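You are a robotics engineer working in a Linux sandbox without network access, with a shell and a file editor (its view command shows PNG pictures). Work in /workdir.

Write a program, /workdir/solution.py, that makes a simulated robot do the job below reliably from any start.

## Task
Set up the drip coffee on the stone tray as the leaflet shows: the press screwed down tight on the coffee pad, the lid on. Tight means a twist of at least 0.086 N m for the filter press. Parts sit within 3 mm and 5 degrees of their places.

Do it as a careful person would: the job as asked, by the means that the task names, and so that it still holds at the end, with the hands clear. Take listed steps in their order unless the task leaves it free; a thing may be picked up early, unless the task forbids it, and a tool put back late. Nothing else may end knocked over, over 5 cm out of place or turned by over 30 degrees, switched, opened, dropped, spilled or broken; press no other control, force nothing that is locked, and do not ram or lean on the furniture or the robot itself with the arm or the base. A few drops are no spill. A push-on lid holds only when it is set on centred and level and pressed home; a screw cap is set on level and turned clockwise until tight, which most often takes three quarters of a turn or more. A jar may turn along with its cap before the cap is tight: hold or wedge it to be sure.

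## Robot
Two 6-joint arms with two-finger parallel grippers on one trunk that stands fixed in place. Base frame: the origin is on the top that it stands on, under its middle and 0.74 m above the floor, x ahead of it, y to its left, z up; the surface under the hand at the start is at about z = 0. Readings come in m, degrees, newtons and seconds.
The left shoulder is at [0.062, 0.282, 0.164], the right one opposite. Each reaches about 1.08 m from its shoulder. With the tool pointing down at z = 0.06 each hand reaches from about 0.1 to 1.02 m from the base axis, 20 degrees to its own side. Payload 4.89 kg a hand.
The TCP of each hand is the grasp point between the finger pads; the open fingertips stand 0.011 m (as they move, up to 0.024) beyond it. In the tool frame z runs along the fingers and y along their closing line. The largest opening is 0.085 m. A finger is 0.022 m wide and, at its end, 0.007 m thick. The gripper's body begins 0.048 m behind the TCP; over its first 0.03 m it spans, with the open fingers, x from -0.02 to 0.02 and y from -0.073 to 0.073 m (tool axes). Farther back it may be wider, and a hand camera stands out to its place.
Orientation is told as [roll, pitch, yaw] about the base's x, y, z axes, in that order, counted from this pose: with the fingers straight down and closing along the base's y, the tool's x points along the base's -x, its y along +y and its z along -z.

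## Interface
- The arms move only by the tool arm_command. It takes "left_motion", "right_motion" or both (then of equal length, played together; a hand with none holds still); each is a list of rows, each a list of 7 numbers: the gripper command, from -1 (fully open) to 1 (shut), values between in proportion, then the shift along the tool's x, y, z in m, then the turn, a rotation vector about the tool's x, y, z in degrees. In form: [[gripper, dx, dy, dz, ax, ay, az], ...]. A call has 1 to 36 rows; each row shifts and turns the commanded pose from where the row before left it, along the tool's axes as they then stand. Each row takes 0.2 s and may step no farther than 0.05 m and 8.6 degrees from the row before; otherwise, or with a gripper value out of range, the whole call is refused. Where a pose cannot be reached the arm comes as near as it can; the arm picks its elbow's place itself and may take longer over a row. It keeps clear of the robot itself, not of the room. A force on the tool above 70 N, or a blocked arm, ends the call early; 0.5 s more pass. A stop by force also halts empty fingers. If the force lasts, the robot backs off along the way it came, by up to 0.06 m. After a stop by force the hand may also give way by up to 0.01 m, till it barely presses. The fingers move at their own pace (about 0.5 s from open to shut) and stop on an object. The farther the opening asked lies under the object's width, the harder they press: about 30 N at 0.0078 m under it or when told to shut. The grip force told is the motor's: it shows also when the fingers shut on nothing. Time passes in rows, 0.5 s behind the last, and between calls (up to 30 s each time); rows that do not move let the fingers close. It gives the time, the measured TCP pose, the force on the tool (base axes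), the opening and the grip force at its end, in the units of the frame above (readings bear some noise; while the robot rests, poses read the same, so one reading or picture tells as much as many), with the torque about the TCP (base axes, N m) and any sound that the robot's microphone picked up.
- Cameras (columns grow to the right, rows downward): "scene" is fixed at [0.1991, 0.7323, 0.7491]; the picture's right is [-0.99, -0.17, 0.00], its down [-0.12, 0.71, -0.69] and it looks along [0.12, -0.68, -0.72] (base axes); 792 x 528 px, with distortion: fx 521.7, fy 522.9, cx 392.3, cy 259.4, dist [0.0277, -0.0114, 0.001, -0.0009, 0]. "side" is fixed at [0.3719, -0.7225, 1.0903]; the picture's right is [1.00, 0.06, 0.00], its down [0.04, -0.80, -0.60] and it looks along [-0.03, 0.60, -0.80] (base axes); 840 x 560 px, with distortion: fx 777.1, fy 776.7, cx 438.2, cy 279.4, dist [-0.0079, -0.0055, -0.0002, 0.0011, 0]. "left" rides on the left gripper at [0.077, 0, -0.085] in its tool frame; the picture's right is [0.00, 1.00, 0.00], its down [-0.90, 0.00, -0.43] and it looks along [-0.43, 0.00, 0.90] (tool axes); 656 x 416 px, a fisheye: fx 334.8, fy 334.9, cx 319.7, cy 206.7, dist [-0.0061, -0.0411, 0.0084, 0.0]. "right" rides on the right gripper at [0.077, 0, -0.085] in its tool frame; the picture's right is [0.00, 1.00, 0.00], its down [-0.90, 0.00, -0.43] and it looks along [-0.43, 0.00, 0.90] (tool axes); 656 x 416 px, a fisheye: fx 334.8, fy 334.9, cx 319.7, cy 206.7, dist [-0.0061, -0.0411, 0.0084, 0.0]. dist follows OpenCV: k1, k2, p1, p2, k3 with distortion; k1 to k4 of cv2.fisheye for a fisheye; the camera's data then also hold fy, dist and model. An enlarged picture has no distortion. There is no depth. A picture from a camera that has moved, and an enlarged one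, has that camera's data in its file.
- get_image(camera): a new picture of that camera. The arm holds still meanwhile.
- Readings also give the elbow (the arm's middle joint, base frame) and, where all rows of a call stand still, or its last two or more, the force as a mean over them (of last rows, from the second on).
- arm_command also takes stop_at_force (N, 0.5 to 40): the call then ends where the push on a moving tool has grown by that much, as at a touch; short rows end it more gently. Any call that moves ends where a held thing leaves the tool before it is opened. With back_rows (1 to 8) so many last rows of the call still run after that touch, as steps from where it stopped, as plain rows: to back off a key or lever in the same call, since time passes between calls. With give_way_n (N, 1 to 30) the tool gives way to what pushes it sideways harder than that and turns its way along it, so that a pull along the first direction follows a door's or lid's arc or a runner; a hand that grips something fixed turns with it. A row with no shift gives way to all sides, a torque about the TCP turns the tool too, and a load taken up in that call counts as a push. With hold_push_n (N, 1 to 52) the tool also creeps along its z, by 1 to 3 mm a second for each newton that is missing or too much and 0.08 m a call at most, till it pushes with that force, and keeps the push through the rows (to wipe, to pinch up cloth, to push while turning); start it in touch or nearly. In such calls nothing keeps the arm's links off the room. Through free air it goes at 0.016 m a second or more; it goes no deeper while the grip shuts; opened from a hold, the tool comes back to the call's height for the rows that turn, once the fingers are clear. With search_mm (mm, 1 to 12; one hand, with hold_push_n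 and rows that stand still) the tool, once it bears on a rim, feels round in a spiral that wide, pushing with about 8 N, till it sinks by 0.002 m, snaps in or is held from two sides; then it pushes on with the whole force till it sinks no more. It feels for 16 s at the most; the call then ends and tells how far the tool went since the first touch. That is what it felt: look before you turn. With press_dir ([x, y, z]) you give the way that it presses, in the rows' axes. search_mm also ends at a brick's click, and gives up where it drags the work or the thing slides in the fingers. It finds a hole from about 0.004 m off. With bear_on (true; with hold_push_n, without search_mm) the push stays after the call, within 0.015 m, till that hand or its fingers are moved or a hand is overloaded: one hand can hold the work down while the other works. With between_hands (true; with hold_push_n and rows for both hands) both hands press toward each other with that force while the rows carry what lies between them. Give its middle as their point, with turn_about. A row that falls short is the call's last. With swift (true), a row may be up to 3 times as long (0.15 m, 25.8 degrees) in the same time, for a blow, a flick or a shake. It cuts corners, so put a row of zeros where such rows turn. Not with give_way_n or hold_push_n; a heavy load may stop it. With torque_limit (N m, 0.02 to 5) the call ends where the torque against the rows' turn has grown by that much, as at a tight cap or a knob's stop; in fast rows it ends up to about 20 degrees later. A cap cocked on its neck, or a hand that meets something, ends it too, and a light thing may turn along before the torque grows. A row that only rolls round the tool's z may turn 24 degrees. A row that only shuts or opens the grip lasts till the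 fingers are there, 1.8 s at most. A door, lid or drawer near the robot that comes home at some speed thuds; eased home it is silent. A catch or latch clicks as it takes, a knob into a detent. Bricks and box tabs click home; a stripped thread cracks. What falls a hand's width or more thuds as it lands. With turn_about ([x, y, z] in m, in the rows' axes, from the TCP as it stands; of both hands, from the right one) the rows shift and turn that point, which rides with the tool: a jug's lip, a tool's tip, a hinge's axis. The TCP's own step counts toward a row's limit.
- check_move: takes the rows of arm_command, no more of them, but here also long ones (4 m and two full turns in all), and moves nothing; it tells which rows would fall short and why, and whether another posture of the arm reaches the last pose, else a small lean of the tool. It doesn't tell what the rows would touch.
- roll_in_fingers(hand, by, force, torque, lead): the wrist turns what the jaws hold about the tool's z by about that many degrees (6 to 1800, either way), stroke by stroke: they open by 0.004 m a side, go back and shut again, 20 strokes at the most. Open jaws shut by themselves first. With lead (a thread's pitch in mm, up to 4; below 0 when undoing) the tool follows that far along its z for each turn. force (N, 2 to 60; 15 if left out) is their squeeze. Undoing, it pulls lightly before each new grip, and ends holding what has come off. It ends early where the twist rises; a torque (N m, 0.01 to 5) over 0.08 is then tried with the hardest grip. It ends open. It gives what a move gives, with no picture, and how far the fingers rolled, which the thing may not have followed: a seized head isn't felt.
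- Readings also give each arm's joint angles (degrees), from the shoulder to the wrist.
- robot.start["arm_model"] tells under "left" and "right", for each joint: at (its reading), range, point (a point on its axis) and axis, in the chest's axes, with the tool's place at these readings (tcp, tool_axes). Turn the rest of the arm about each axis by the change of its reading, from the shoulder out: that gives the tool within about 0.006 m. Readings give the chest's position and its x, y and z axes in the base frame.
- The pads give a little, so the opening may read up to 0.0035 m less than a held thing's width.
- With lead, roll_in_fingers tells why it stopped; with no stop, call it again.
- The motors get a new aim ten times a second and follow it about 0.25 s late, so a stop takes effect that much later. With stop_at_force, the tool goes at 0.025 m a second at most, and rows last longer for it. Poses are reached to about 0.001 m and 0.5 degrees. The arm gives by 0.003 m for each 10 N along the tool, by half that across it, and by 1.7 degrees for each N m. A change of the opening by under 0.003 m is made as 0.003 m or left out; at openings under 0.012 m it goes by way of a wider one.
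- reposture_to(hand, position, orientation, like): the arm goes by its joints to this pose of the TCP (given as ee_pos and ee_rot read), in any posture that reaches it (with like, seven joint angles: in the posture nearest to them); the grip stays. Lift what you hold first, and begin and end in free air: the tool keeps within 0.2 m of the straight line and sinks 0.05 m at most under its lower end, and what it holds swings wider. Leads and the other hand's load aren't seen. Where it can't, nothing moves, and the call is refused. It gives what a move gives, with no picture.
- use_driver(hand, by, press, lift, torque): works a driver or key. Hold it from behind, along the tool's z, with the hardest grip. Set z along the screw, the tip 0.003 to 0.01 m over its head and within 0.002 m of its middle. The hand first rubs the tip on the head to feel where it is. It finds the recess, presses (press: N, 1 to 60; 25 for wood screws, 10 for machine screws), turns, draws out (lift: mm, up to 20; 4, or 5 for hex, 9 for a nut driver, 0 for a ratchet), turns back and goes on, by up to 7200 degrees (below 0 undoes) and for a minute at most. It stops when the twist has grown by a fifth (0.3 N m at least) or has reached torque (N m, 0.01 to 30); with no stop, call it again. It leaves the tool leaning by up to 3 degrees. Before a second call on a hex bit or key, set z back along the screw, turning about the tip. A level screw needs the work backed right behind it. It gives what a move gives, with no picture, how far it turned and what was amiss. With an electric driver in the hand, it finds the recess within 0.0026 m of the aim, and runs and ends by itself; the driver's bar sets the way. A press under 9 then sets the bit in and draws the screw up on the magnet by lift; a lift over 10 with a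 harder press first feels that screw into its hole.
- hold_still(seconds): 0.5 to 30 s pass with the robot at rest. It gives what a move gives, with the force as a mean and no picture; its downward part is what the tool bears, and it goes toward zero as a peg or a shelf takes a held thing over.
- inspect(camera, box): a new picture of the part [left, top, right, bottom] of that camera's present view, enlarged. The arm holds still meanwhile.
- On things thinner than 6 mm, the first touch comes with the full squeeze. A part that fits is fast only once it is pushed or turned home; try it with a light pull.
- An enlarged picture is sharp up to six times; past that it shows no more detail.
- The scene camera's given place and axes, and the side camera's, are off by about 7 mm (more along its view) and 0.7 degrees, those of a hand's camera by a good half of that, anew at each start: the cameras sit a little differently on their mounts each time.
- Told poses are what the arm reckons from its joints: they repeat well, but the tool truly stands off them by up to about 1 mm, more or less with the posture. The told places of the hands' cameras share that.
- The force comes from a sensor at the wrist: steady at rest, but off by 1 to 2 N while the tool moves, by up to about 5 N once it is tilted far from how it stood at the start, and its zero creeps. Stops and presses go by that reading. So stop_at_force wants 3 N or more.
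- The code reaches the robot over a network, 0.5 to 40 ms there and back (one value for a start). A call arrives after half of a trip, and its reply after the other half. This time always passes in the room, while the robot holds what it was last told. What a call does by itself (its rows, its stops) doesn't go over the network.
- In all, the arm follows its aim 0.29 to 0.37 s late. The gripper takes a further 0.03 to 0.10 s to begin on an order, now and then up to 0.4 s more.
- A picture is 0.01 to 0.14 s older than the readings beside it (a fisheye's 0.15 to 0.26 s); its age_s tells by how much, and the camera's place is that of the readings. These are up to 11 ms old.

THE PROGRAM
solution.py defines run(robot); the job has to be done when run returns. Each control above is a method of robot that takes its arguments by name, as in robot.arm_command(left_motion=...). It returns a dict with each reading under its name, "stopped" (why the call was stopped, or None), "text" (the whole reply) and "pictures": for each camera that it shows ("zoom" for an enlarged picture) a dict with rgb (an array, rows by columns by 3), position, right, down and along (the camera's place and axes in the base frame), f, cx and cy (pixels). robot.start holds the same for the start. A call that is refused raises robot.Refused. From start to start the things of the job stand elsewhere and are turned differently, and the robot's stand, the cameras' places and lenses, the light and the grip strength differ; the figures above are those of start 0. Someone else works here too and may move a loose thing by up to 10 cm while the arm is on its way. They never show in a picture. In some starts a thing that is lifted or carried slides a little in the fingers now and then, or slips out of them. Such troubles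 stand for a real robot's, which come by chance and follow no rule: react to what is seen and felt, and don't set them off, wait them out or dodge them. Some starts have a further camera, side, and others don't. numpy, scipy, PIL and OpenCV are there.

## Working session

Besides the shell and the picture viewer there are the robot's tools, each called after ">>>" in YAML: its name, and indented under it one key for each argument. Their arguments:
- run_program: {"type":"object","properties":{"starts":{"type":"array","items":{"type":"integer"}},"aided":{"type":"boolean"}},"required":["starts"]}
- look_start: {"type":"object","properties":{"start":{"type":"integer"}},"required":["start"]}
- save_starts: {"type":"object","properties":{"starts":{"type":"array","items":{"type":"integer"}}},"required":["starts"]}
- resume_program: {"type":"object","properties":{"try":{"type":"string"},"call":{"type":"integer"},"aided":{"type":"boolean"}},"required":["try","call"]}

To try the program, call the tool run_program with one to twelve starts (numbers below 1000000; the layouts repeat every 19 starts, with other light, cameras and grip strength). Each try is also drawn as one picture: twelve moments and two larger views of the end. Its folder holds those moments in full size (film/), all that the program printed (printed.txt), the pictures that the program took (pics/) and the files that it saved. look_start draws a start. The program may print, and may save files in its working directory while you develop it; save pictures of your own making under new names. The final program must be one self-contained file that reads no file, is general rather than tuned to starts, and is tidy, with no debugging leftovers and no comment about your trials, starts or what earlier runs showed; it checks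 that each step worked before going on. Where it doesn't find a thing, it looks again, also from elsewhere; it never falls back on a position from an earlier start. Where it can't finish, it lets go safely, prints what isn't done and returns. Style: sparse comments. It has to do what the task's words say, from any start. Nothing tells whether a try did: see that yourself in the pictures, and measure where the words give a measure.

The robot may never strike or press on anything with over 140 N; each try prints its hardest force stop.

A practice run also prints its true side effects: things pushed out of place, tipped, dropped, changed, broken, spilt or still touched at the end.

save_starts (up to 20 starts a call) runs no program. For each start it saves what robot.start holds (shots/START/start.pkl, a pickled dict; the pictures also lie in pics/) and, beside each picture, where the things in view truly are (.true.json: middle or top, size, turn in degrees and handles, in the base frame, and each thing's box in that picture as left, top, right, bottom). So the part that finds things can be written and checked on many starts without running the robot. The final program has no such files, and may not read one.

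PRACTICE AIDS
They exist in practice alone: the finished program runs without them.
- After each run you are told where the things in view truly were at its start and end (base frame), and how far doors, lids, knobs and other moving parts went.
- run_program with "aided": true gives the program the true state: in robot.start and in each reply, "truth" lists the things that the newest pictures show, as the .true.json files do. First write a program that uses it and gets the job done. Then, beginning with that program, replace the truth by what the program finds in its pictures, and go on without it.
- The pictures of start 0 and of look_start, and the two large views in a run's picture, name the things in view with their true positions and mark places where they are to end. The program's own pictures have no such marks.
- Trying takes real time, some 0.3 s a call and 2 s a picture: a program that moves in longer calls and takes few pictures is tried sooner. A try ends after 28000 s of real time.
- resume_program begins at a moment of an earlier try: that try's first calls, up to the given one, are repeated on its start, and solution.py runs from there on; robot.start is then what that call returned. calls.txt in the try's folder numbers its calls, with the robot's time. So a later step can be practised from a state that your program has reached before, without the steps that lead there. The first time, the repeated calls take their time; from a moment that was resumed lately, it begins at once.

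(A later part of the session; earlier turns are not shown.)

```bash
cd /workdir; sed -n 1,340p dev/p4_job.py
```

```text
# ---------------------------------------------------------------- the job

VANTAGES = [(0.3, 0.32, -90), (0.38, 0.36, 0), (0.38, 0.06, 0), (0.3, 0.06, -90)]
RING_VIEWS = [(-110, 0, 0.215), (-60, 28, 0.25), (-30, 0, 0.3), (40, 0, 0.215), (60, 28, 0.25), (110, 0, 0.215),
              (0, 25, 0.3), (150, 0, 0.25), (0, -15, 0.3), (-150, 0, 0.25), (75, 0, 0.3), (-75, 0, 0.3)]
TIGHT, FIRM = 0.12, 0.2  # N m: the least twist that is accepted, and the one aimed at
SCREWED_DOWN = 25.5 * MM  # the press's foot above the chamber's, at most
PLAY = 2.5 * MM  # how far the chamber slides before the glass follows


def base_of(part):
    """The part that this one is centred on."""
    return STACK[min(STACK.index(part) - 1, STACK.index(CHAMBER))]


def grasp_on(part, side=1, lean=0):
    """The tool's pose in the part's frame, before any turn about the part's axis."""
    reach, height = part.pinch
    tips = shift(0, side * reach, height) @ DOWN @ turn(x=side * part.roll) @ turn(y=lean)
    return tips @ shift(z=-fingertip(part.jaws[2]))


def askew(chamber, tray):
    """The turn that would bring the chamber's knobs in line with the tray."""
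    return wrap(yaw_of(tray) - yaw_of(chamber), 180)


def has_fallen(pose):
    return tilt_of(pose) > 55


def yaws_for(part):
    """How the hand may be turned against the part: the knobs and the wing narrow the choice."""
    if part is CHAMBER:
        return [end + aside for end in (0, 180) for aside in range(-40, 41, 20)]
    return (0, 180) if part is PRESS else range(0, 360, 15)


def straight_on(hand, point):
    """The tool's yaw above this point with the last joint in the middle of its range."""
    x, y = (point[:2] - SHOULDER[:2] * [1, SIDE[hand]])
    return np.degrees(np.arctan2(y, x) + SIDE[hand] * np.arcsin(min(1, ASIDE / np.hypot(x, y))))


class Job:
    def __init__(self, robot):
        self.rig, self.room = Rig(robot), Room()
        self.planner = Planner(self.rig, self.room)
        self.places = self.room.places
        self.stacked = [TRAY]
        self.hand = 'left'
        self.view = None
        self.tight = self.in_line = False
        self.failures = 0

    # -------- looking

    def overlook(self, hand, vantages, height=0.45):
        views = []
        for x, y, yaw in vantages:
            if self.planner.work_at(hand, looking_at((x, y, 0), yaw, CAMERA_SLANT, height)):
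                self.hand = hand
                views.append(self.rig.picture(hand))
        return views

    def survey(self, attempt):
        """Views of the whole table, from a little elsewhere with each attempt."""
        dx, dy, turned = [(0, 0, 0), (-0.09, 0.07, 25), (0.04, -0.08, -30)][attempt % 3]
        views = []
        for hand in (self.hand, OTHER[self.hand]):
            side = SIDE[hand]
            views += self.overlook(hand, [(x + dx, 0.05 + side * (y + dy), side * (yaw + turned))
                                          for x, y, yaw in VANTAGES])
        return views

    def is_free(self, spot, without):
        """Whether a part could be at this spot, given where the others are."""
        return self.room.could_stand(spot) and all(
            apart(spot, at) > other.radius + 0.015 for other, at in self.places.items() if other not in without)

    def spot_parts(self, views, parts):
        """Notes where the views show those parts standing; returns the ones found."""
        found = find_parts(views, parts, lambda spot: self.is_free(spot, parts)) if views else {}
        for part, pose in found.items():
            turned = squared_up(views, pose) if part is TRAY else None
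            self.places[part] = pose if turned is None else turned
        return found

    def get_bearings(self):
        for hand in SIDE:
            self.rig.go(hand, raised(self.rig.aim[hand], 0.38), 1)
        views = []
        for attempt in range(3):
            views += self.survey(attempt)
            self.room.leaflet = find_leaflet(views) if views else None
            if self.room.leaflet is not None and TRAY in self.spot_parts(views, STACK):
                break
        else:
            raise Trouble('the tray or the leaflet was not found')
        first = self.hand
        self.calibrate(first)
        ring_at = self.places[TRAY]
        self.calibrate(OTHER[first])
        if apart(ring_at, self.places[TRAY]) < 0.003:
            self.rig.offset[self.hand] = shift(*(ring_at - self.places[TRAY])[:3, 3])
            self.rig.aim[self.hand] = self.rig.pose(self.hand)
            self.places[TRAY] = ring_at
        self.spot_parts(views, STACK[1:])

    def calibrate(self, hand):
        """Finds how the hand's camera really sits by looking at the tray's ring from all round."""
        for attempt in range(1, 5):
            tray, sightings = self.places[TRAY], []
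            centre = apply(tray, [0, 0, TRAY.height])
            for yaw, pitch, distance in RING_VIEWS:
                pose = looking_at(centre, straight_on(hand, centre) + yaw, pitch, distance, 22)
                if len(sightings) < 6 and self.planner.work_at(hand, pose):
                    self.hand = hand
                    view = self.rig.picture(hand, apply(tray, outline(TRAY, 0.02)))
                    seen, share = locate(view, TRAY, tray, 0.025, 0.012, 2)
                    if share < 0.7:
                        self.spot_parts(self.survey(attempt), STACK)
                        break
                    sightings.append((view, seen))
            if len(sightings) >= 4:
                mount, centre, miss = mount_from(sightings)
                if miss < 1.5 * MM:
                    self.rig.mount[hand][:] = mount
                    self.places[TRAY] = upright(*centre, 0, yaw_of(tray))
                    return
        raise Trouble(f'the {hand} camera could not be checked against the tray')

    def sweeps(self, part):
        """Views round the part's last place, then of the whole table, with the parts to look for in them."""
        if part in self.places:
            x, y = self.places[part][:2, 3]
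            ahead = straight_on(self.hand, self.places[part][:3, 3])
            near = [(x + 0.05, y, ahead), (x - 0.04, y + 0.06, ahead + 70), (x - 0.04, y - 0.06, ahead - 70)]
            yield self.overlook(self.hand, near, 0.4), [part]
        for attempt in range(3):
            yield self.survey(attempt), STACK[len(self.stacked):]

    def leads(self, part):
        """Places where the part may be, standing or fallen, on the table or on the tray."""
        if part in self.places:
            yield self.places[part]
        for views, parts in self.sweeps(part):
            if part in self.spot_parts(views, parts):
                yield self.places[part]
            for shape in shapes_of(part)[::-1] if views else ():
                fits = likely_poses(views, shape, (0, TRAY_SIZE[2]), lambda spot: self.is_free(spot, [part]), 300)
                poses = [pose for _, pose in fits]
                yield from islice((pose for i, pose in enumerate(poses)
                                   if all(apart(pose, other) > 0.05 for other in poses[:i])), 2)

    def examine(self, part, lead):
        """Looks at a place from three sides; returns the part's pose there, or None."""
        middle = apply(lead, [0, 0, part.height / 2])
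        box = middle + list(product((-0.065, 0.065), (-0.065, 0.065), (-0.03, 0.03)))
        views = []
        for hand, turned in product((self.hand, OTHER[self.hand]), (-120, 0, 120, 60, -60, 165)):
            pose = looking_at(middle, straight_on(hand, middle) + turned, -8, 0.29)
            if len(views) < 3 and self.planner.work_at(hand, pose):
                self.hand = hand
                views.append(self.rig.picture(hand, box))
        levels = {0, TRAY_SIZE[2] / 2, TRAY_SIZE[2], round(lead[2, 3], 2)}
        fits = [fit for shape in shapes_of(part) * (len(views) > 1) for fit in
                likely_poses(views, shape, levels, lambda spot: self.is_free(spot, [part, *self.stacked]), 30)]
        share, pose = max(fits, key=lambda fit: fit[0], default=(0, None))
        return levelled(part, pose) if share > 0.55 or share > 0.33 and has_fallen(pose) else None

    def search(self, part):
        for lead in self.leads(part):
            pose = self.examine(part, lead)
            if pose is not None:
                self.places[part] = pose
                return
        raise Lost(f'the {part.name} was not found')

    def look(self, hand, part, guess, span=0.012, lift=0.002, tilt=2, twist=90):
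        """The part's pose from a close picture, or None if it isn't seen near the guess."""
        self.view = self.rig.picture(hand, apply(guess, outline(part, span + 0.003)))
        return self.measure(part, guess, span, lift, tilt, twist)

    def measure(self, part, guess, span=0.012, lift=0.004, tilt=4, twist=90):
        pose, share = locate(self.view, part, guess, span, lift, tilt)
        if share < (0.25 if part is BOWL else 0.38):
            return None
        shows_yaw = part is CHAMBER or part is PRESS and self.rig.opening(self.hand) > 0.012
        turned = turned_to_match(self.view, part, pose, twist) if shows_yaw else None
        return pose if turned is None else turned

    def look_down(self, hand, part, slant=25):
        """Goes above a part of the stack and measures it anew."""
        top = apply(self.places[part], [0, 0, part.height])
        top[2] = max(top[2], self.stack_top())
        yaw = yaw_of(self.rig.aim[hand] @ DOWN) if self.rig.aim[hand][2, 3] < 0.45 else straight_on(hand, top)
        for turned in (0, 45, -45, 90, -90, 135, -135):
            if self.planner.bring(hand, looking_at(top, yaw + turned, 0, 0.17, slant)):
                pose = self.look(hand, part, self.places[part], 0.012, 0.004, 4)
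                if pose is not None:
                    self.places[part] = levelled(part, pose)
                    return self.places[part]
        return None

    def stack_top(self):
        return max(part.seat + part.height for part in self.stacked)

    def check_tray(self):
        """Measures from above how the tray is turned."""
        x, y = self.places[TRAY][:2, 3]
        for hand, turned in product((self.hand, OTHER[self.hand]), (0, 60, -60)):
            views = self.overlook(hand, [(x, y, straight_on(hand, np.array([x, y])) + turned)], 0.5)
            pose = squared_up(views, self.places[TRAY])
            if pose is not None:
                self.places[TRAY] = pose
                return
        raise Trouble("the tray's edges were not seen")

    # -------- picking and placing

    def whim(self, *option):
        """A little chance among the costs, so that a step that has failed is tried another way."""
        return Random(f'{self.failures} {option}').uniform(0, 1.5 * self.failures)

    def target(self, part):
        """Where the part belongs: on the one below it, drawn a little toward the tray's axis."""
        base, tray = self.places[base_of(part)], self.places[TRAY]
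        nudge = (tray - base)[:2, 3] / 2 if base_of(part) is not CHAMBER else np.zeros(2)
        nudge *= min(1, 0.6 * MM / (np.linalg.norm(nudge) + 1e-9))
        return upright(*(base[:2, 3] + nudge), base[2, 3] + part.seat - base_of(part).seat, yaw_of(tray))

    def over(self, part, target, held):
        """The tool's poses for setting a part down: aside for a look, above the target, and down."""
        down = target @ inverse(held)
        above = shift(z=max(self.stack_top() - target[2, 3], 0) + 0.012) @ down
        aside = shift(*(0.7 * (target[:3, 3] - apply(down, CAMERA_AT))[:2]), 0.008) @ above
        if part is PAD:
            tips = apply(down, [[x, 0, fingertip(part.jaws[2])] for x in (0.011, -0.011)])
            down = shift(z=max(0, self.stack_top() + 2 * MM - tips[:, 2].min())) @ down
        return raised(aside, above[2, 3]), raised(above, down[2, 3] + 0.015), down

    def placings(self, hand, part, held):
        """The turns about the stack's axis with which the hand can set the part down, best first."""
        options, target = [], self.target(part)
        for yaw in range(0, 360, 180 if part is CHAMBER else 20):
            aside, above, down = self.over(part, target @ turn(z=yaw), held)
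            gap = min(self.planner.clearance(hand, down, part.jaws[3], without=[part, *self.stacked[1:]]),
                      *(self.planner.clearance(hand, pose, part.jaws[2], (part, held), [part, *self.stacked])
                        for pose in (aside, above)))
            if gap > 0:
                options.append((self.planner.effort(hand, down) - 300 * min(gap, 0.02), yaw))
        return [yaw for _, yaw in sorted(options)]

    def grasps(self, part):
        """The ways to take the part, best first, as hand, pose above it and pose on it."""
        options, place = [], self.places[part]
        for leans in ((0,), (12, -12), (25, -25)):
            for hand, side, lean in product(SIDE, (1, -1) if part.pinch[0] else (1,), leans):
                grasp = grasp_on(part, side, lean)
                cost = abs(lean) / 4 + (hand != self.hand)
                cost += 0 if self.placings(hand, part, inverse(grasp)) else 30
                for yaw in yaws_for(part):
                    on = place @ turn(z=yaw) @ grasp
                    above = raised(shift(z=part.height - part.pinch[1] + 0.04) @ on, CRUISE + 0.03)
                    without = [part, *self.stacked[1:]] if apart(place, self.places[TRAY]) < 0.015 else [part]
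                    gap = min(self.planner.clearance(hand, pose, part.jaws[0], without=without)
                              for pose in (on, blend(on, above, 0.4), above))
                    if gap > -0.005:
                        effort = self.planner.effort(hand, above) + self.whim(hand, side, lean, yaw)
                        effort += abs(wrap(yaw, 180)) / 10 if part is CHAMBER else 0
                        options.append((cost + effort - 400 * min(gap, 0.015), hand, above, on))
            options.sort(key=lambda option: option[0])
            if len(options) > 3 and options[3][0] < 0:
                break
        return [option[1:] for option in options]

    def approach(self, part):
        """Brings a hand above the part and makes sure that the part is there."""
        looked_from = None
        for _ in range(6):
            if has_fallen(self.places[part]):
                self.stand_up(part)
                self.search(part)
                continue
            for hand, above, on in self.grasps(part)[:40]:
                if self.planner.work_at(hand, above, on):
                    break
            else:
                raise Trouble(f'no hand can get at the {part.name}')
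            self.hand = hand
            self.rig.grip(hand, part.jaws[0])
            if looked_from is not None and strides(line(looked_from, above), 0.015, 20) < 1:
                return hand, above, on
            pose = self.look(hand, part, self.places[part], 0.016)
            if pose is None:
                self.search(part)
            else:
                self.places[part] = levelled(part, pose)
            looked_from = None if pose is None else above
        raise Trouble(f'the {part.name} was not seen from close by')

    def take_hold(self, part):
        rig = self.rig
        hand, above, on = self.approach(part)
        grasp = inverse(self.places[part]) @ on
        if rig.feel(hand, on) and rig.pose(hand)[2, 3] > on[2, 3] + 1.5 * MM:
            raise Trouble(f'the fingers met something on their way to the {part.name}')
        pose = self.look(hand, part, self.places[part], 0.006)
        if pose is None or apart(levelled(part, pose), self.places[part]) > 0.005:
            raise Trouble(f'the {part.name} is not between the fingers')
        self.places[part] = shift(*(levelled(part, pose) - self.places[part])[:2, 3]) @ self.places[part]
        rig.go(hand, self.places[part] @ grasp, 0.1)
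        if abs(rig.grip(hand, part.jaws[1]) - part.jaws[2]) > min(0.004, 0.8 * part.jaws[2]):
            raise Trouble(f'the fingers did not close on the {part.name}')
        return hand

    def let_go(self, hand, part):
        self.rig.grip(hand, part.jaws[3])
        self.rig.go(hand, shift(z=part.height - part.pinch[1] + 0.03) @ self.rig.aim[hand], 0.25)

    def pick_up(self, part):
        rig, hand = self.rig, self.take_hold(part)
        self.planner.load[hand] = part, inverse(rig.pose(hand)) @ self.places[part]
        lift = max(CRUISE, self.places[part][2, 3] + 0.05) - self.places[part][2, 3] + 0.005
        if rig.feel(hand, shift(z=0.02) @ rig.aim[hand], 10):
            raise Trouble(f'the {part.name} did not come free')
        rig.go(hand, shift(z=lift - 0.02) @ rig.aim[hand], 0.3)
        self.check_load(hand)
        del self.places[part]
        return hand

    def check_load(self, hand):
        """Measures how the part sits in the fingers."""
        part, held = self.planner.load[hand]
        pose = self.look(hand, part, self.rig.pose(hand) @ held, 0.012, 0.006, 6, 18)
        if pose is None:
            raise Trouble(f'the {part.name} is not seen in the {hand} hand')
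```

```bash
cd /workdir; sed -n 340,650p dev/p4_job.py
```

```text
            raise Trouble(f'the {part.name} is not seen in the {hand} hand')
        self.planner.load[hand] = part, inverse(self.rig.pose(hand)) @ pose
        return self.planner.load[hand][1]

    def set_down(self, hand):
        """Puts the load on the stack."""
        rig, planner = self.rig, self.planner
        part, held = planner.load[hand]
        base = base_of(part)
        for yaw in self.placings(hand, part, held):
            if planner.work_at(hand, *self.over(part, self.target(part) @ turn(z=yaw), held)):
                break
        else:
            raise Trouble(f'the {hand} hand cannot bring the {part.name} to its place')
        pose = self.look(hand, base, self.places[base])
        if pose is not None:
            self.places[base] = levelled(base, pose)
        if base in (BOWL, GLASS, PLATE) and (pose is None or self.fault(base) > 0.9):
            self.stacked.remove(base)
        if pose is None or base not in self.stacked:
            raise Trouble(f'the {base.name} is not where it was')
        target = self.target(part) @ turn(z=yaw)
        for _ in range(4):
            above = self.over(part, target, held)[1]
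            rig.go(hand, above, 0.3)
            held = self.check_load(hand)
            _, better, down = self.over(part, target, held)
            if strides(line(above, better), 0.003, 3) > 1:
                continue
            rig.go(hand, better, 0.1)
            rig.feel(hand, shift(z=MM if part is PLATE else -1.5 * MM) @ down, 3, 0.013)
            if rig.pose(hand)[2, 3] < down[2, 3] + (7 if part is PRESS else 2.5) * MM:
                break
        else:
            raise Trouble(f'the {part.name} does not go down into its place')
        self.places[part], planner.load[hand] = target, None
        self.let_go(hand, part)

    # -------- mishaps

    def landings(self, hand, part, held):
        """The tool's poses that set a load on a free spot of the table, with its tilt; the most upright first."""
        spots = sorted(product(np.arange(0.2, 0.5, 0.04), np.arange(-0.36, 0.37, 0.04)), key=lambda spot: abs(
            spot[1]) / 10 - min(0.12, self.room.gap(np.array([[*spot, 0.01, 0]]), [part])))
        for tilt in range(0, 50, 8):
            down = shift(z=part.radius * np.sin(np.radians(tilt))) @ turn(y=tilt) @ inverse(held)
            balls = moved_balls(down, hand_balls(0.07))
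            short = max(0, 0.003 - (balls[:, 2] - balls[:, 3]).min())
            for spot, yaw in product(spots[:10] * bool(short < 0.008), range(0, 360, 30)):
                pose = upright(*spot, short, yaw) @ down
                if min(self.planner.clearance(hand, pose @ shift(z=-back), 0.07, without=[part])
                       for back in (0, 0.06)) > 0.012:
                    yield tilt, pose

    def put_aside(self, hand):
        """Sets the load on a free spot; failing that, on whatever is under it."""
        rig, (part, held) = self.rig, self.planner.load[hand]
        for _, down in islice(self.landings(hand, part, held), 30):
            if self.planner.work_at(hand, shift(z=CRUISE + 0.03) @ down, down):
                break
        else:
            down = shift(z=-(rig.aim[hand] @ held)[2, 3]) @ rig.aim[hand]
        rig.feel(hand, shift(z=-MM) @ down, 4, 0.008)
        self.note_release(hand)
        rig.grip(hand, min(OPEN, rig.opening(hand) + 0.016))
        rig.go(hand, rig.aim[hand] @ shift(z=-0.06), 0.25)

    def note_release(self, hand):
        part, held = self.planner.load[hand]
        self.places[part], self.planner.load[hand] = upright(*(self.rig.pose(hand) @ held)[:2, 3]), None

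    def hoists(self, part):
        """The ways to take a fallen part, best first: the hand leans over its top, to turn it upright."""
        options, place, waist = [], self.places[part], FALLEN[part].waist
        for hand, lean, camera in product(SIDE, (45, 35, 25, 12, 0), (0, 180)):
            tips = place @ shift(z=waist.height) @ turn(y=lean - tilt_of(place)) @ turn(z=camera) @ DOWN
            on = tips @ shift(z=0.009 - fingertip(2 * waist.radius))
            gap = min(self.planner.clearance(hand, on @ shift(z=-back), 2 * waist.radius + 0.014, without=[part])
                      for back in (0, 0.04, 0.08))
            if gap > -0.012:
                for tilt, _ in islice(self.landings(hand, part, inverse(on) @ place), 1):
                    cost = (tilt + abs(lean - 40)) / 10 + self.planner.effort(hand, on) + self.whim(hand, lean, camera)
                    options.append((cost - 400 * min(gap, 0.015), hand, on))
        return [option[1:] for option in sorted(options, key=lambda option: option[0])]

    def stand_up(self, part):
        rig, width = self.rig, 2 * FALLEN[part].waist.radius
        for hand, on in self.hoists(part):
            if self.planner.work_at(hand, on @ shift(z=-0.08), on):
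                break
        else:
            raise Trouble(f'no hand can get at the fallen {part.name}')
        self.hand = hand
        rig.grip(hand, width + 0.014)
        if rig.feel(hand, on) and np.linalg.norm((rig.pose(hand) - on)[:3, 3]) > 0.005:
            raise Trouble(f'the fingers met something on their way to the fallen {part.name}')
        if abs(rig.grip(hand, width - 0.012) - width) > 0.006:
            raise Trouble(f'the fingers did not close on the fallen {part.name}')
        self.planner.load[hand] = part, inverse(rig.pose(hand)) @ self.places.pop(part)
        self.planner.rise(hand, rig.aim[hand][2, 3] + CRUISE + 0.03)
        self.put_aside(hand)

    def recover(self):
        """Lifts the hands and empties them without dropping anything."""
        rig, load = self.rig, self.planner.load
        rig.rest(1)
        for hand in SIDE:
            if load[hand] and rig.opening(hand) < rig.jaws[hand] + 1.5 * MM:
                self.note_release(hand)
            if not load[hand] and rig.aim[hand][2, 3] < 0.25:
                rig.grip(hand, min(OPEN, rig.opening(hand) + 0.012))
            self.planner.rise(hand, 0.25)
            if load[hand]:
                self.put_aside(hand)

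    # -------- the steps

    def fault(self, part):
        """How far the part is from its place, as a share of what the task allows."""
        pose, target = self.places[part], self.target(part)
        faults = [apart(pose, target) / 0.003, abs(pose[2, 3] - target[2, 3]) / 0.003, tilt_of(pose) / 5]
        if part is CHAMBER:
            faults.append(abs(askew(pose, target)) / 5)
        return max(faults)

    def is_home(self, part):
        """Looks whether the part sits in its place. The pad and the press settle only with the screwing."""
        if part not in self.places or apart(self.places[part], self.target(part)) > 0.03:
            return False
        self.places[part] = self.target(part)
        inside = part in (PAD, PRESS)
        allowed = 2 if inside else 0.65 if self.failures < 3 and part is not LID else 0.9
        return self.look_down(self.hand, part, 5 if inside else 25) is not None and self.fault(part) < allowed

    def add(self, part):
        if part is CHAMBER:
            self.check_tray()
        if not (self.failures and self.is_home(part)):
            if self.failures or part not in self.places:
                self.search(part)
            self.set_down(self.pick_up(part))
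            if not self.is_home(part):
                raise Trouble(f'the {part.name} did not come to rest in its place')
        self.stacked.append(part)

    def next_step(self):
        part = STACK[len(self.stacked)]
        if part is LID and not self.tight:
            return 'screwing down the press', self.screw_press
        if part is LID and not self.in_line:
            return 'lining up the chamber', self.straighten
        return f'placing the {part.name}', lambda: self.add(part)

    def build(self):
        """Takes the steps in the leaflet's order, repeating those that fail."""
        tries, troubled = Counter(), False
        while LID not in self.stacked:
            name, step = self.next_step()
            self.failures = tries[name]
            tries[name] += 1
            if self.failures > 7:
                raise Trouble(f'{name} failed too often')
            try:
                if troubled:
                    self.recover()
                step()
                troubled = False
            except Lost:
                raise
            except Trouble as trouble:
                print(trouble)
                troubled = True

    # -------- screwing

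    def holds(self):
        """Ways to hold the chamber from the side, best first, with the turning hand's lowest yaw."""
        options, yaws = [], np.arange(-180, 180, 15)
        inside = [PLATE, CHAMBER, PAD, PRESS]
        for holder in SIDE:
            turner = OTHER[holder]
            tools = [upright(*self.places[PRESS][:3, 3], yaw) @ grasp_on(PRESS) for yaw in yaws]
            alone = [self.planner.clearance(turner, tool, 0.034, without=inside) for tool in tools]
            sweep = [arm_balls(turner, tool, 0.034)[8:] if gap > 0 else None for tool, gap in zip(tools, alone)]
            for end, aside, dip, camera in product((0, 180), range(-32, 33, 8), (0, 8, 16), (1, -1)):
                hold = (self.places[CHAMBER] @ shift(z=0.04) @ turn(z=end + aside) @ DOWN
                        @ turn(y=camera * (90 - dip)) @ shift(z=-0.007))
                gap = min(self.planner.clearance(holder, hold @ shift(z=-back), OPEN, without=inside)
                          for back in (0, 0.06))
                if gap > 0:
                    balls = arm_balls(holder, hold, 0.06)
                    gaps = [-1 if arm is None else min(free, ball_gap(balls, arm), ball_gap(balls[-20:], arm) - 0.028)
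                            for arm, free in zip(sweep, alone)]
                    windows = [np.roll(gaps, -i)[:13].min() for i in range(len(yaws))]
                    if max(windows) > 0:
                        cost = abs(aside) / 20 + self.planner.effort(holder, hold) / 2 + self.whim(end, aside, dip)
                        cost -= 400 * min(gap, 0.02) + 400 * min(max(windows), 0.02)
                        options.append((cost, holder, hold, yaws[np.argmax(windows)]))
        return [option[1:] for option in sorted(options, key=lambda option: option[0])]

    def screw_press(self):
        """One hand holds the chamber, which would otherwise turn along, and the other turns the press."""
        rig = self.rig
        self.look_inside()
        for holder, hold, low in self.holds():
            if self.planner.work_at(holder, hold @ shift(z=-0.06), hold):
                break
        else:
            raise Trouble('no hand can hold the chamber')
        self.hand = OTHER[holder]
        rig.grip(holder, OPEN)
        try:
            if rig.feel(holder, hold):
                raise Trouble('the fingers met something on their way to the chamber')
            if abs(rig.grip(holder, CHAMBER.jaws[1]) - CHAMBER.jaws[2]) > 0.004:
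                raise Trouble('the fingers did not close on the chamber')
            if self.look_down(self.hand, PRESS, 5) is None:
                raise Trouble('the press was not seen in the chamber')
            self.turn_press(self.hand, low)
            self.tight = True
        finally:
            rig.grip(holder, OPEN)
            with suppress(Trouble):
                self.planner.draw_back(self.hand)
            rig.feel(holder, hold @ shift(z=-0.06), 10)

    def look_inside(self):
        """Measures the chamber and the press in it."""
        self.planner.park(OTHER[self.hand])
        chamber = self.look_down(self.hand, CHAMBER, 5)
        press = None if chamber is None else self.measure(PRESS, upright(*chamber[:2, 3], PRESS.seat - MM))
        if press is None:
            raise Trouble('the press was not seen in the chamber')
        self.places[PRESS] = levelled(PRESS, press)

    def straighten(self):
        """Slides and turns the chamber into line if the screwing has moved it."""
        rig, tray = self.rig, self.places[TRAY]
        for slack in np.minimum(2, 1 + (self.failures + np.arange(4)) / 4):
            self.look_inside()
            chamber = self.places[CHAMBER]
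            if (self.places[PRESS] - chamber)[2, 3] > SCREWED_DOWN:
                self.tight = False
                raise Trouble('the press did not go down on the pad')
            if apart(chamber, tray) < 1.2 * MM * slack and abs(askew(chamber, tray)) < 2 * slack:
                self.in_line = True
                return
            hand = self.take_hold(CHAMBER)
            chamber = self.places[CHAMBER]
            home = upright(*tray[:2, 3], 0, askew(chamber, tray)) @ shift(*-chamber[:2, 3]) @ rig.aim[hand]
            # Beyond their play, plate and glass were dragged along: a shrinking circle brings each to the middle.
            rows = 70 if apart(chamber, tray) > PLAY else 0
            way = [shift(*turn(z=45 * row)[:2, 0] * row * 0.055 * MM) @ home for row in range(rows, -1, -1)]
            rig.send(hand, spaced(line(rig.aim[hand], way[0]), MM, 2) + way, True)
            self.let_go(hand, CHAMBER)
        raise Trouble('the chamber does not stay in line')

    def turn_press(self, hand, low):
        """Turns the press by half turns, with the tool's yaw between low + 180 and low, until it is tight."""
        rig, press = self.rig, self.places[PRESS]
        left = (yaw_of(press) - low) % 180
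        on = upright(*press[:3, 3], low + left) @ grasp_on(PRESS)
        if not self.planner.bring(hand, shift(z=0.045) @ on, on):
            raise Trouble('no hand can get at the press')
        try:
            rig.grip(hand, 0.034)
            rig.feel(hand, on)
            for _ in range(14):
                zero = rig.read(hand, 'torque')[2]
                if abs(rig.grip(hand, 0) - PRESS.jaws[2]) > 0.003:
                    raise Trouble("the fingers did not close on the press's wing")
                rig.send(hand, [rig.aim[hand] @ shift(z=MM)], True)
                while left > 1:
                    turned, snug = rig.roll(hand, left, 12, torque_limit=TIGHT)
                    left -= turned
                    for needed in (FIRM, FIRM, FIRM, TIGHT) * snug:
                        left -= rig.roll(hand, 4, 2)[0]
                        rig.rest()
                        if rig.read(hand, 'torque')[2] - zero > needed:
                            return
                rig.grip(hand, 0.034)
                rig.send(hand, [rig.aim[hand] @ shift(z=-MM)], True)
                left -= rig.roll(hand, -180, 23)[0]
            raise Trouble('the press turns without getting tight')
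        finally:
            rig.grip(hand, 0.034)
            rig.go(hand, shift(z=0.06) @ rig.aim[hand], 0.25)

    def withdraw(self):
        with suppress(Trouble):
            self.recover()
        for hand in SIDE:
            with suppress(Trouble):
                self.planner.park(hand)


def run(robot):
    job = Job(robot)
    try:
        job.get_bearings()
        job.build()
        print('the drip coffee is set up')
    except Trouble as trouble:
        missing = [part.name for part in STACK if part not in job.stacked] + ['screwing'] * (not job.tight)
        print(f'{trouble}; not done:', ', '.join(missing))
    job.withdraw()
```

```bash
cd /workdir; cat dev/data.py dev/offline.py dev/sub.py dev/stats.py dev/drops.py dev/debug.py dev/lg.sh
```

```text
# offline helpers
import json,glob,os,sys
exec(open('/workdir/dev/p1_geom.py').read()); exec(open('/workdir/dev/p0_parts.py').read()); exec(open('/workdir/dev/p3_vision.py').read())
NAMES=dict(zip(STACK,['stone tray','warming bowl','coffee glass','filter plate','filter chamber','coffee pad','filter press','filter lid']))
np.set_printoptions(precision=4,suppress=True,linewidth=160)
def load_shot(png):
    j=json.load(open(png[:-4]+'.json')); j['rgb']=cv2.imread(png)[...,::-1].copy(); return j
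def load_run(d):
    log=[json.loads(l) for l in open(d+'/log.jsonl')]
    pics=[p for p in sorted(glob.glob(d+'/pics/*.png')) if not os.path.basename(p).startswith('000_')]
    mount={h:np.eye(4) for h in SIDE}; out=[]
    for l,p in zip(log,pics):
        v=View(load_shot(p),np.array(l['tool']),mount[l['hand']]); v.tag,v.hand,v.truth,v.file=l['tag'],l['hand'],l['truth'],p; out.append(v)
    return out,mount
def edge_img(v,s=1):
    im=cv2.resize(v.lens['rgb'][...,::-1],None,fx=s,fy=s,interpolation=cv2.INTER_CUBIC).copy()
    p=np.round((to_pixels(v.lens,v.rays)+0.5)*s-0.5).astype(int); p=np.clip(p,0,np.array(im.shape[1::-1])-1)
    im[p[:,1],p[:,0]]=(0,0,255); return im
def grid(ims,cols,out):
    H=max(i.shape[0] for i in ims); W=max(i.shape[1] for i in ims)
    ims=[np.pad(i,((0,H-i.shape[0]),(0,W-i.shape[1]),(0,0))) for i in ims]
    while len(ims)%cols: ims.append(ims[0]*0)
    cv2.imwrite(out,np.vstack([np.hstack(ims[i:i+cols]) for i in range(0,len(ims),cols)]))
import pickle
PART={p.name:p for p in STACK}
import functools
@functools.cache
def picmap(run):
    calls=[int(l.split()[0]) for l in open(run+'/calls.txt') if l.split()[-1] in('get_image','inspect')]
    files=sorted([p for p in glob.glob(run+'/pics/*.png') if int(os.path.basename(p).split('_')[0])>0],key=lambda p:int(os.path.basename(p).split('_')[0]))
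    assert len(calls)==len(files),(len(calls),len(files))
    return dict(zip(calls,files))
def rec_view(run,d):
    f=picmap(run)[d['pic']]
    v=View(dict(d['lens'],rgb=cv2.imread(f)[...,::-1].copy()),d['tool'],d['mount'],d['seat']); v.pic=d['pic']; return v
def recs(run): return pickle.load(open(run+'/rec.pkl','rb'))
def overlay(v,part,poses,edges=True,label=''):
    im=edge_img(v) if edges else v.lens['rgb'][...,::-1].copy()
    for pose,col in zip(poses,[(0,255,0),(255,0,0),(0,255,255)]):
        if pose is None: continue
        for c in part.circles:
            for q in v.pixels(apply(pose,ring(c.radius,c.height,72))): cv2.circle(im,tuple(int(x) for x in np.round(q*8)),9,col,-1,cv2.LINE_AA,3)
        if len(part.dark):
            for pc in part.dark: cv2.polylines(im,[np.round(cv2.convexHull(v.pixels(apply(pose,pc)).astype(np.float32))*8).astype(int)],True,col,1,cv2.LINE_AA,3)
    cv2.putText(im,label,(5,18),0,0.6,(255,0,255),2); return im
def dual(v,pose,part):
    cam=inverse(pose)@v.camera; C=cam[:3,3]; n=v.across@cam[:3,:3].T; ray=v.rays@cam[:3,:3].T
    t=np.c_[-n[:,1],n[:,0],0*n[:,0]]; t/=np.linalg.norm(t,axis=1,keepdims=True)+1e-12
    # point on the ray at mid height decides outward sign
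    P=C+ray*((part.circles[0].height-C[2])/ray[:,2])[:,None]
    sg=np.sign((P[:,:2]*n[:,:2]).sum(1)); n=n*sg[:,None]
    d=n@C; th=np.arcsin(np.clip(n[:,2],-1,1))
    # distance of the ray from the axial plane of n, minimised over the part's height
    off=[((C+ray*((z-C[2])/ray[:,2])[:,None])*t).sum(1) for z in(0,part.height)]
    ok=(np.minimum(*off)<0.002)&(np.maximum(*off)>-0.002)
    return np.degrees(th[ok]),d[ok],sg[ok]
def dual_plot(items,part,ref,lo=-12,hi=6,W=900,H=700,span=55,circles=None):
    im=np.full((H,W,3),255,np.uint8)
    X=lambda th:(th+span)/(2*span)*W; Y=lambda y:(hi-y)/(hi-lo)*H
    for y in range(int(lo),int(hi)+1,1 if hi-lo<25 else 5): cv2.line(im,(0,int(Y(y))),(W,int(Y(y))),(225,)*3); cv2.putText(im,str(y),(2,int(Y(y))),0,0.4,(0,0,0))
    for t in range(-50,51,10): cv2.line(im,(int(X(t)),0),(int(X(t)),H),(225,)*3); cv2.putText(im,str(t),(int(X(t)),H-3),0,0.4,(0,0,0))
    f=lambda c,th:c[0]*np.cos(np.radians(th))+c[1]*np.sin(np.radians(th))
    for c in ([(c.radius*1000,c.height*1000) for c in part.circles] if circles is None else circles):
        th=np.arange(-span,span); cv2.polylines(im,[np.c_[X(th),Y(f(c,th)-f(ref,th))].astype(int)],False,(0,200,0),1,cv2.LINE_AA)
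    for v,pose in items:
        th,d,sg=dual(v,pose,part); y=d*1000-f(ref,th)
        for a,b,s in zip(X(th),Y(y),sg):
            if 0<=b<H and 0<=a<W: im[int(b),int(a)]=(0,0,255) if s>0 else (255,0,0)
    cv2.putText(im,f'{part.name} ref {ref}',(40,16),0,0.55,(0,0,0)); return im
def standing(part,runs,kinds=('approach','pick_up','look_down','set_down'),limit=40):
    out=[]
    for run in runs:
        for r in recs(run):
            if r.get('part')==part.name and r['kind'] in kinds and r['pose'] is not None:
                t=r['truth'].get(NAMES[part])
                if t and t['tilt']==0 and len(out)<limit:
                    p=apply(r['pose'],[0,0,part.circles[0].height])
                    out.append([rec_view(run,r['view']),upright(p[0],p[1],t['foot_top_z'][0],yaw_of(r['pose']))])
    return out
def refit_xy(items,part,reaches=(4,3,2,1.5,1,1)):
    for it in items:
        f=Fit(it[0],part.circles,it[1],[0.005,0.005,0,0,0]); st,sh=f.settle(np.zeros(5),GRAIN*np.array(reaches)); it[1]=f.at(st)
def tune(items,part,rounds=4,fix=()):
    for reach in [0.6e-3,0.45e-3]+[0.3e-3]*rounds:
        ch=[[nearest_edges(v,p,c,reach,None) for c in part.circles] for v,p in items]
        x0=np.r_[[(c.radius,c.height) for c in part.circles]].ravel()*1000; n=len(x0)
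        def res(x):
            for i,c in enumerate(part.circles): c.radius,c.height=x[2*i]*MM,x[2*i+1]*MM
            e=[misfit(v,p@shift(*x[n+2*k:n+2*k+2]*MM),c,w)/MM for k,((v,p),ws) in enumerate(zip(items,ch)) for c,w in zip(part.circles,ws)]
            return np.concatenate(e+[(x[:n]-x0)*[30 if i in fix else 0.1 for i in range(n)],x[n:]*0.05])
        s=least_squares(res,np.r_[x0,np.zeros(2*len(items))],loss='cauchy',f_scale=0.12,max_nfev=12); res(s.x)
        for k,it in enumerate(items): it[1]=it[1]@shift(*s.x[n+2*k:n+2*k+2]*MM)
    print(part.name,len(items),'views',[(round(c.radius*1000,2),round(c.height*1000,2),round(float(np.mean([len(w[i]) for w in ch]))/72,2)) for i,c in enumerate(part.circles)],'rms %.3f'%np.sqrt(np.mean(s.fun**2)))
# offline Job without a robot
exec(open('/workdir/dev/data.py').read()); exec(open('/workdir/dev/p2_rig.py').read()); exec(open('/workdir/dev/p4_job.py').read())
class FakeRig:
    def __init__(s):
        s.aim={h:posture(h,PARKED)[0] for h in SIDE}; s.jaws={h:OPEN for h in SIDE}; s.legs=[]
    def opening(s,h): return s.jaws[h]
    def pose(s,h): return s.aim[h]
    def balls(s,h): return arm_balls(h,s.aim[h],s.jaws[h])
    def allows(s,h,legs): return True
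    def travel(s,h,legs,pace=1): s.aim[h]=legs[-1](1); s.legs.append((h,legs))
def job_at(run,n=None,name=None):
    st=pickle.load(open(run+'/states.pkl','rb'))
    if n is None: n=[k for k,v in st.items() if v['stacked'][-1]==name][0]
    st=st[n]; j=Job.__new__(Job); j.rig=FakeRig(); j.room=Room(); j.planner=Planner(j.rig,j.room); j.places=j.room.places
    j.places.update({PART[k]:v for k,v in st['places'].items()}); j.stacked=[PART[k] for k in st['stacked']]; j.hand=st['hand']; j.room.leaflet=st['leaflet']; j.tight=False
    return j
def sub(f,a,b):
    f='/workdir/dev/'+f; s=open(f).read(); assert s.count(a)==1,(f,s.count(a),a); open(f,'w').write(s.replace(a,b))
def between(f,a,b,new):
    f='/workdir/dev/'+f; s=open(f).read(); i=s.index(a); k=s.index(b,i) if b else len(s); open(f,'w').write(s[:i]+new+s[k:])
exec(open('/workdir/dev/data.py').read())
rel=[]
for run in sorted(g for p in sys.argv[1:] for g in glob.glob(f'/workdir/runs/{p}*')):
    R=[r for r in recs(run) if 'truth' in r]; st=pickle.load(open(run+'/states.pkl','rb')); st=st[max(st)]
    if R[-1].get('part')!='lid' or not R[-1]['truth']: continue
    T={p:np.array(R[-1]['truth'][NAMES[p]]['centre'][:2])*1000 for p in STACK}
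    ch=[r for r in R if r.get('part')=='chamber' and r['kind']=='look_down' and r['pose'] is not None][-1]
    et=st['places']['tray'][:2,3]*1000-T[TRAY]; ec=ch['pose'][:2,3]*1000-np.array(ch['truth'][NAMES[CHAMBER]]['centre'][:2])*1000
    rel.append(ec-et)
    print(os.path.basename(run),' '.join('%.1f'%np.linalg.norm(T[p]-T[TRAY]) for p in STACK[1:]),'| step',' '.join('%.1f'%np.linalg.norm(T[p]-T[STACK[min(i,4)]]) for i,p in enumerate(STACK[1:])),'| tray err',et.round(1),'ch err',ec.round(1),'seen off',((ch['pose']-st['places']['tray'])[:2,3]*1000).round(1))
print(np.sqrt(np.mean(np.square(rel),0)))

_D=dict(left={},rng=None,parts=STACK[1:])
_send2=Rig.send
def _dropsend(s,h,poses,*a,**k):
    job=_S.get('job'); load=job and job.planner.load[h]
    names=[f.name for f in _tb.extract_stack()]
    if load and load[0] in _D['parts'] and ('pick_up' in names or 'set_down' in names):
        if _D['rng'] is None: _D['rng']=np.random.default_rng(int(job.places[TRAY][0,3]*1e7))
        part=load[0]; n=_D['left'].setdefault(part,int(_D['rng'].integers(4,66)))
        if n is not None and n>=0:
            if n<len(poses):
                P=poses[max(0,n-30):n+2]
                if n>30: _send2(s,h,poses[:n-30],*a,**k)
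                rows=s.rows(h,P); g=float(np.clip(1-2*(s.opening(h)+0.012)/OPEN,-1,1))
                for r in rows[-2:]: r[0]=g
                s.readings=s.robot.arm_command(**{h+'_motion':rows}); s.aim[h]=P[-1]; s.rest(1); s.aim[h]=s.pose(h); _send2(s,h,[s.aim[h]])
                _D['left'][part]=-1; t=_S['truth'][_NAMES[part]]; at=(s.pose(h)@load[1])[:3,3]
                _log('DROP',part.name,'from',at,_true(part)); print('DROP',part.name,'h%.2f d%.2f'%(at[2],np.hypot(*(at-job.places[TRAY][:3,3])[:2])),'-> z%.3f t%s'%(t['centre'][2],t.get('tilt')))
                raise Trouble('')
            _D['left'][part]=n-len(poses)
    return _send2(s,h,poses,*a,**k)
Rig.send=_dropsend


# ================= dev only =================
import sys, pickle as _pk, time as _time, traceback as _tb, warnings as _w
np.set_printoptions(precision=4,suppress=True,linewidth=200)
_NAMES=dict(zip(STACK,['stone tray','warming bowl','coffee glass','filter plate','filter chamber','coffee pad','filter press','filter lid']))
_S=dict(truth={},t=0,n=0,log=None,rec=[],pic=0,states={})
def _log(*a):
    print(f"[{_S['n']:3d} {_S['t']:6.1f}]",*a,file=_S['log'],flush=True)
def _p(P): return 'None' if P is None else '(%.1f %.1f %.1f y%.1f t%.1f)'%(*(P[:3,3]*1000),yaw_of(P),tilt_of(P))
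def _true(part):
    t=_S['truth'].get(_NAMES[part])
    return '' if not t else 'true(%.0f %.0f %.0f y%.0f t%s)'%(t['centre'][0]*1000,t['centre'][1]*1000,t['foot_top_z'][0]*1000,t['yaw'],t.get('tilt'))
class _Robot:
    def __init__(s,r): s._r=r; s.start=r.start; s.Refused=r.Refused
    def __getattr__(s,n):
        f=getattr(s._r,n)
        def g(**k):
            _S['n']+=1; o=f(**k); _S['t']=o.get('time_s',_S['t'])
            for t in o.get('truth') or []:
                old=_S['truth'].get(t['name']); _S['truth'][t['name']]=t; job=_S.get('job')
                if old and job and not any(l and _NAMES[l[0]]==t['name'] for l in job.planner.load.values()) and (np.abs(np.subtract(old['centre'],t['centre'])).max()>0.0015 or abs((old.get('tilt') or 0)-(t.get('tilt') or 0))>1):
                    _log('   MOVED',n,t['name'],[round(1000*x) for x in old['centre']],'->',[round(1000*x) for x in t['centre']],'t',t.get('tilt'),'y',t.get('yaw'))
            if n in('get_image','inspect'): _S['pic']=_S['n']
            if o.get('stopped'): _log('   STOP',o['stopped'].split(';')[0].replace('stopped in ','').replace('the force on the tool changed by as much as was asked','touch')[:90],[(len(k[h+'_motion']),o[h+'_ee_pos'][2],o[h+'_wrist_force'],o[h+'_gripper_width']) for h in SIDE if h+'_motion' in k])
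            if n=='check_move' and 'fall short' in o['text']: _log('   check:',o['text'][:200].replace('\n',' '))
            for w in('click','crack','thud','snap'):
                if w in o.get('text',''): _log('   SOUND',[l for l in o['text'].split('\n') if w in l])
            if n=='hold_still' and sys._getframe(2).f_code.co_name=='turn_press': _log('   rest',[(o[h+'_torque'][2],o[h+'_wrist_force']) for h in SIDE])
            return o
        return g
def _dump(v): return dict(pic=v.pic,tool=v.tool,mount=v.mount.copy(),seat=v.seat,lens={k:x for k,x in v.lens.items() if k!='rgb'})
_pic=Rig.picture
def _picture(s,h,pts=None):
    v=_pic(s,h,pts); v.pic=_S['pic']; _S['view']=v; return v
Rig.picture=_picture
_meas=Job.measure
def _measd(s,part,guess,*a,**k):
    _S['shares']=[]; t0=_time.process_time(); r=_meas(s,part,guess,*a,**k); hand=s.hand
    who=sys._getframe(1).f_code.co_name; who=sys._getframe(2).f_code.co_name if who=='look' else who
    _S['rec'].append(dict(kind=who,part=part.name,view=_dump(_S['view']),guess=guess,pose=r,truth=dict(_S['truth']),opening=s.rig.opening(hand),args=a))
    _log(f"look {who}",hand[0],part.name,_p(r),_S['shares'],_true(part)); return r
Job.measure=_measd
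def _state(s):
    r=s.rig
    _S['states'][_S['n']]=dict(offset={h:m.copy() for h,m in r.offset.items()},mount={h:m.copy() for h,m in r.mount.items()},seat=r.seat,jaws=dict(r.jaws),lens={h:{k:(x[...,:0] if k=='rgb' else x) for k,x in l.items()} for h,l in r.lens.items()},
        places={p.name:m.copy() for p,m in s.places.items()},stacked=[p.name for p in s.stacked],hand=s.hand,leaflet=s.room.leaflet,tight=s.tight)
    _pk.dump(_S['states'],open('states.pkl','wb')); _pk.dump(_S['rec'],open('rec.pkl','wb'))
def _mark(name):
    f=getattr(Job,name)
    def g(s,*a): _S['job']=s; _state(s); _log('====',name,a[0].name if a else ''); return f(s,*a)
    setattr(Job,name,g)
_mark('add'); _mark('screw_press'); _mark('straighten')
_loc=locate
def locate(*a,**k):
    r=_loc(*a,**k); _S.setdefault('shares',[]).append(round(float(r[1]),2)); return r
_mf=mount_from
def mount_from(s):
    r=_mf(s); _log('mount',step_between(np.eye(4),r[0]),r[1],'miss %.2f'%(r[2]*1000),len(s),_true(TRAY)); return r
_sp=Job.spot_parts
def _spot(s,views,parts):
    r=_sp(s,views,parts); _S['rec'].append(dict(kind='survey',views=[_dump(v) for v in views],parts=[p.name for p in parts],truth=dict(_S['truth']),leaflet=s.room.leaflet))
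    _log('spot',len(views),'views; leaflet',_p(s.room.leaflet))
    for p in parts: _log('    ',p.name,_p(s.places[p]) if p in r else None,_true(p))
    return r
Job.spot_parts=_spot
def _trace(cls,name,fmt=lambda s,a,r:''):
    f=getattr(cls,name)
    def g(s,*a,**k):
        t0=_time.process_time()
        try: r=f(s,*a,**k)
        except Trouble as e: _log(name,'TROUBLE',e); raise
        m=fmt(s,a,r)
        dt=_time.process_time()-t0
        if m is not None: _log(name,m,'cpu%.1f'%dt if dt>3 else '')
        return r
    setattr(cls,name,g)
_trace(Job,'fault',lambda s,a,r:f'{a[0].name} {r:.2f} target {_p(s.target(a[0]))}')
_trace(Job,'grasps',lambda s,a,r:f'{a[0].name} {len(r)} '+(f'{r[0][0]} {_p(r[0][2]@DOWN)}' if r else ''))
_trace(Job,'holds',lambda s,a,r:f'{len(r)} '+(f'{r[0][0]} z={r[0][1][:3,2]} x={r[0][1][:3,0]} low {r[0][2]}' if r else ''))
_trace(Job,'check_tray',lambda s,a,r:_p(s.places[TRAY])+_true(TRAY))
for _n in('search','recover','put_aside','screw_press','turn_press','stand_up'): _trace(Job,_n)
_trace(Job,'hoists',lambda s,a,r:f'{a[0].name} {len(r)} '+(f'{r[0][0]} z={r[0][1][:3,2]} x={r[0][1][:3,0]}' if r else ''))
_lp=likely_poses
def likely_poses(views,shape,*a):
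    r=_lp(views,shape,*a); _S['views']=views; _log('   likely',len(views),'fallen' if shape.wall is not None else 'standing',*['%.2f %s'%(s,_p(p)) for s,p in r[:2]]); return r
_ex=Job.examine
def _examine(s,part,lead):
    _S['views']=[]; r=_ex(s,part,lead); _log('examine',part.name,'lead',_p(lead),'->',_p(r),_true(part))
    _S['rec'].append(dict(kind='examine',part=part.name,views=[_dump(v) for v in _S['views']],lead=lead,result=r,truth=dict(_S['truth']),leaflet=s.room.leaflet,places={p.name:m.copy() for p,m in s.places.items()},stacked=[p.name for p in s.stacked])); return r
Job.examine=_examine
_send=Rig.send
def _sendd(s,h,poses,*a,**k):
    r=_send(s,h,poses,*a,**k)
    if r=='it fell short': _log('   SHORT',len(poses),_p(poses[-1]@DOWN),_p(s.pose(h)@DOWN),s.readings['text'][:700].replace('\n',' | '))
    return r
Rig.send=_sendd
for _n in('pick_up','set_down','straighten'): _trace(Job,_n,lambda s,a,r:None)
_trace(Planner,'bring',lambda s,a,r:None if r else f'no way {a[0]} {_p(a[1]@DOWN)}')
_trace(Rig,'grip',lambda s,a,r:f'{a[0][0]} {a[1]:.4f} -> {r:.4f} F{s.read(a[0],"grip_force")} f{s.read(a[0],"wrist_force")}' if a[1]<r-0.002 else None)
_run=run
def run(robot):
    _S['log']=open('log.txt','w')
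    for t in robot.start.get('truth') or []: _S['truth'][t['name']]=t
    try: _run(_Robot(robot))
    except Exception: _log(_tb.format_exc()); print(_tb.format_exc()[-900:])
    _log('end cpu',_time.process_time()); _pk.dump(_S['rec'],open('rec.pkl','wb'))
#!/bin/sh
# lg.sh run [pattern-to-keep]
for d in /workdir/runs/$1*; do echo "## $(basename $d)"; grep -E "${2:-.}" $d/log.txt | sed 's/np.float64//g' | cut -c1-${W:-150}; done
```

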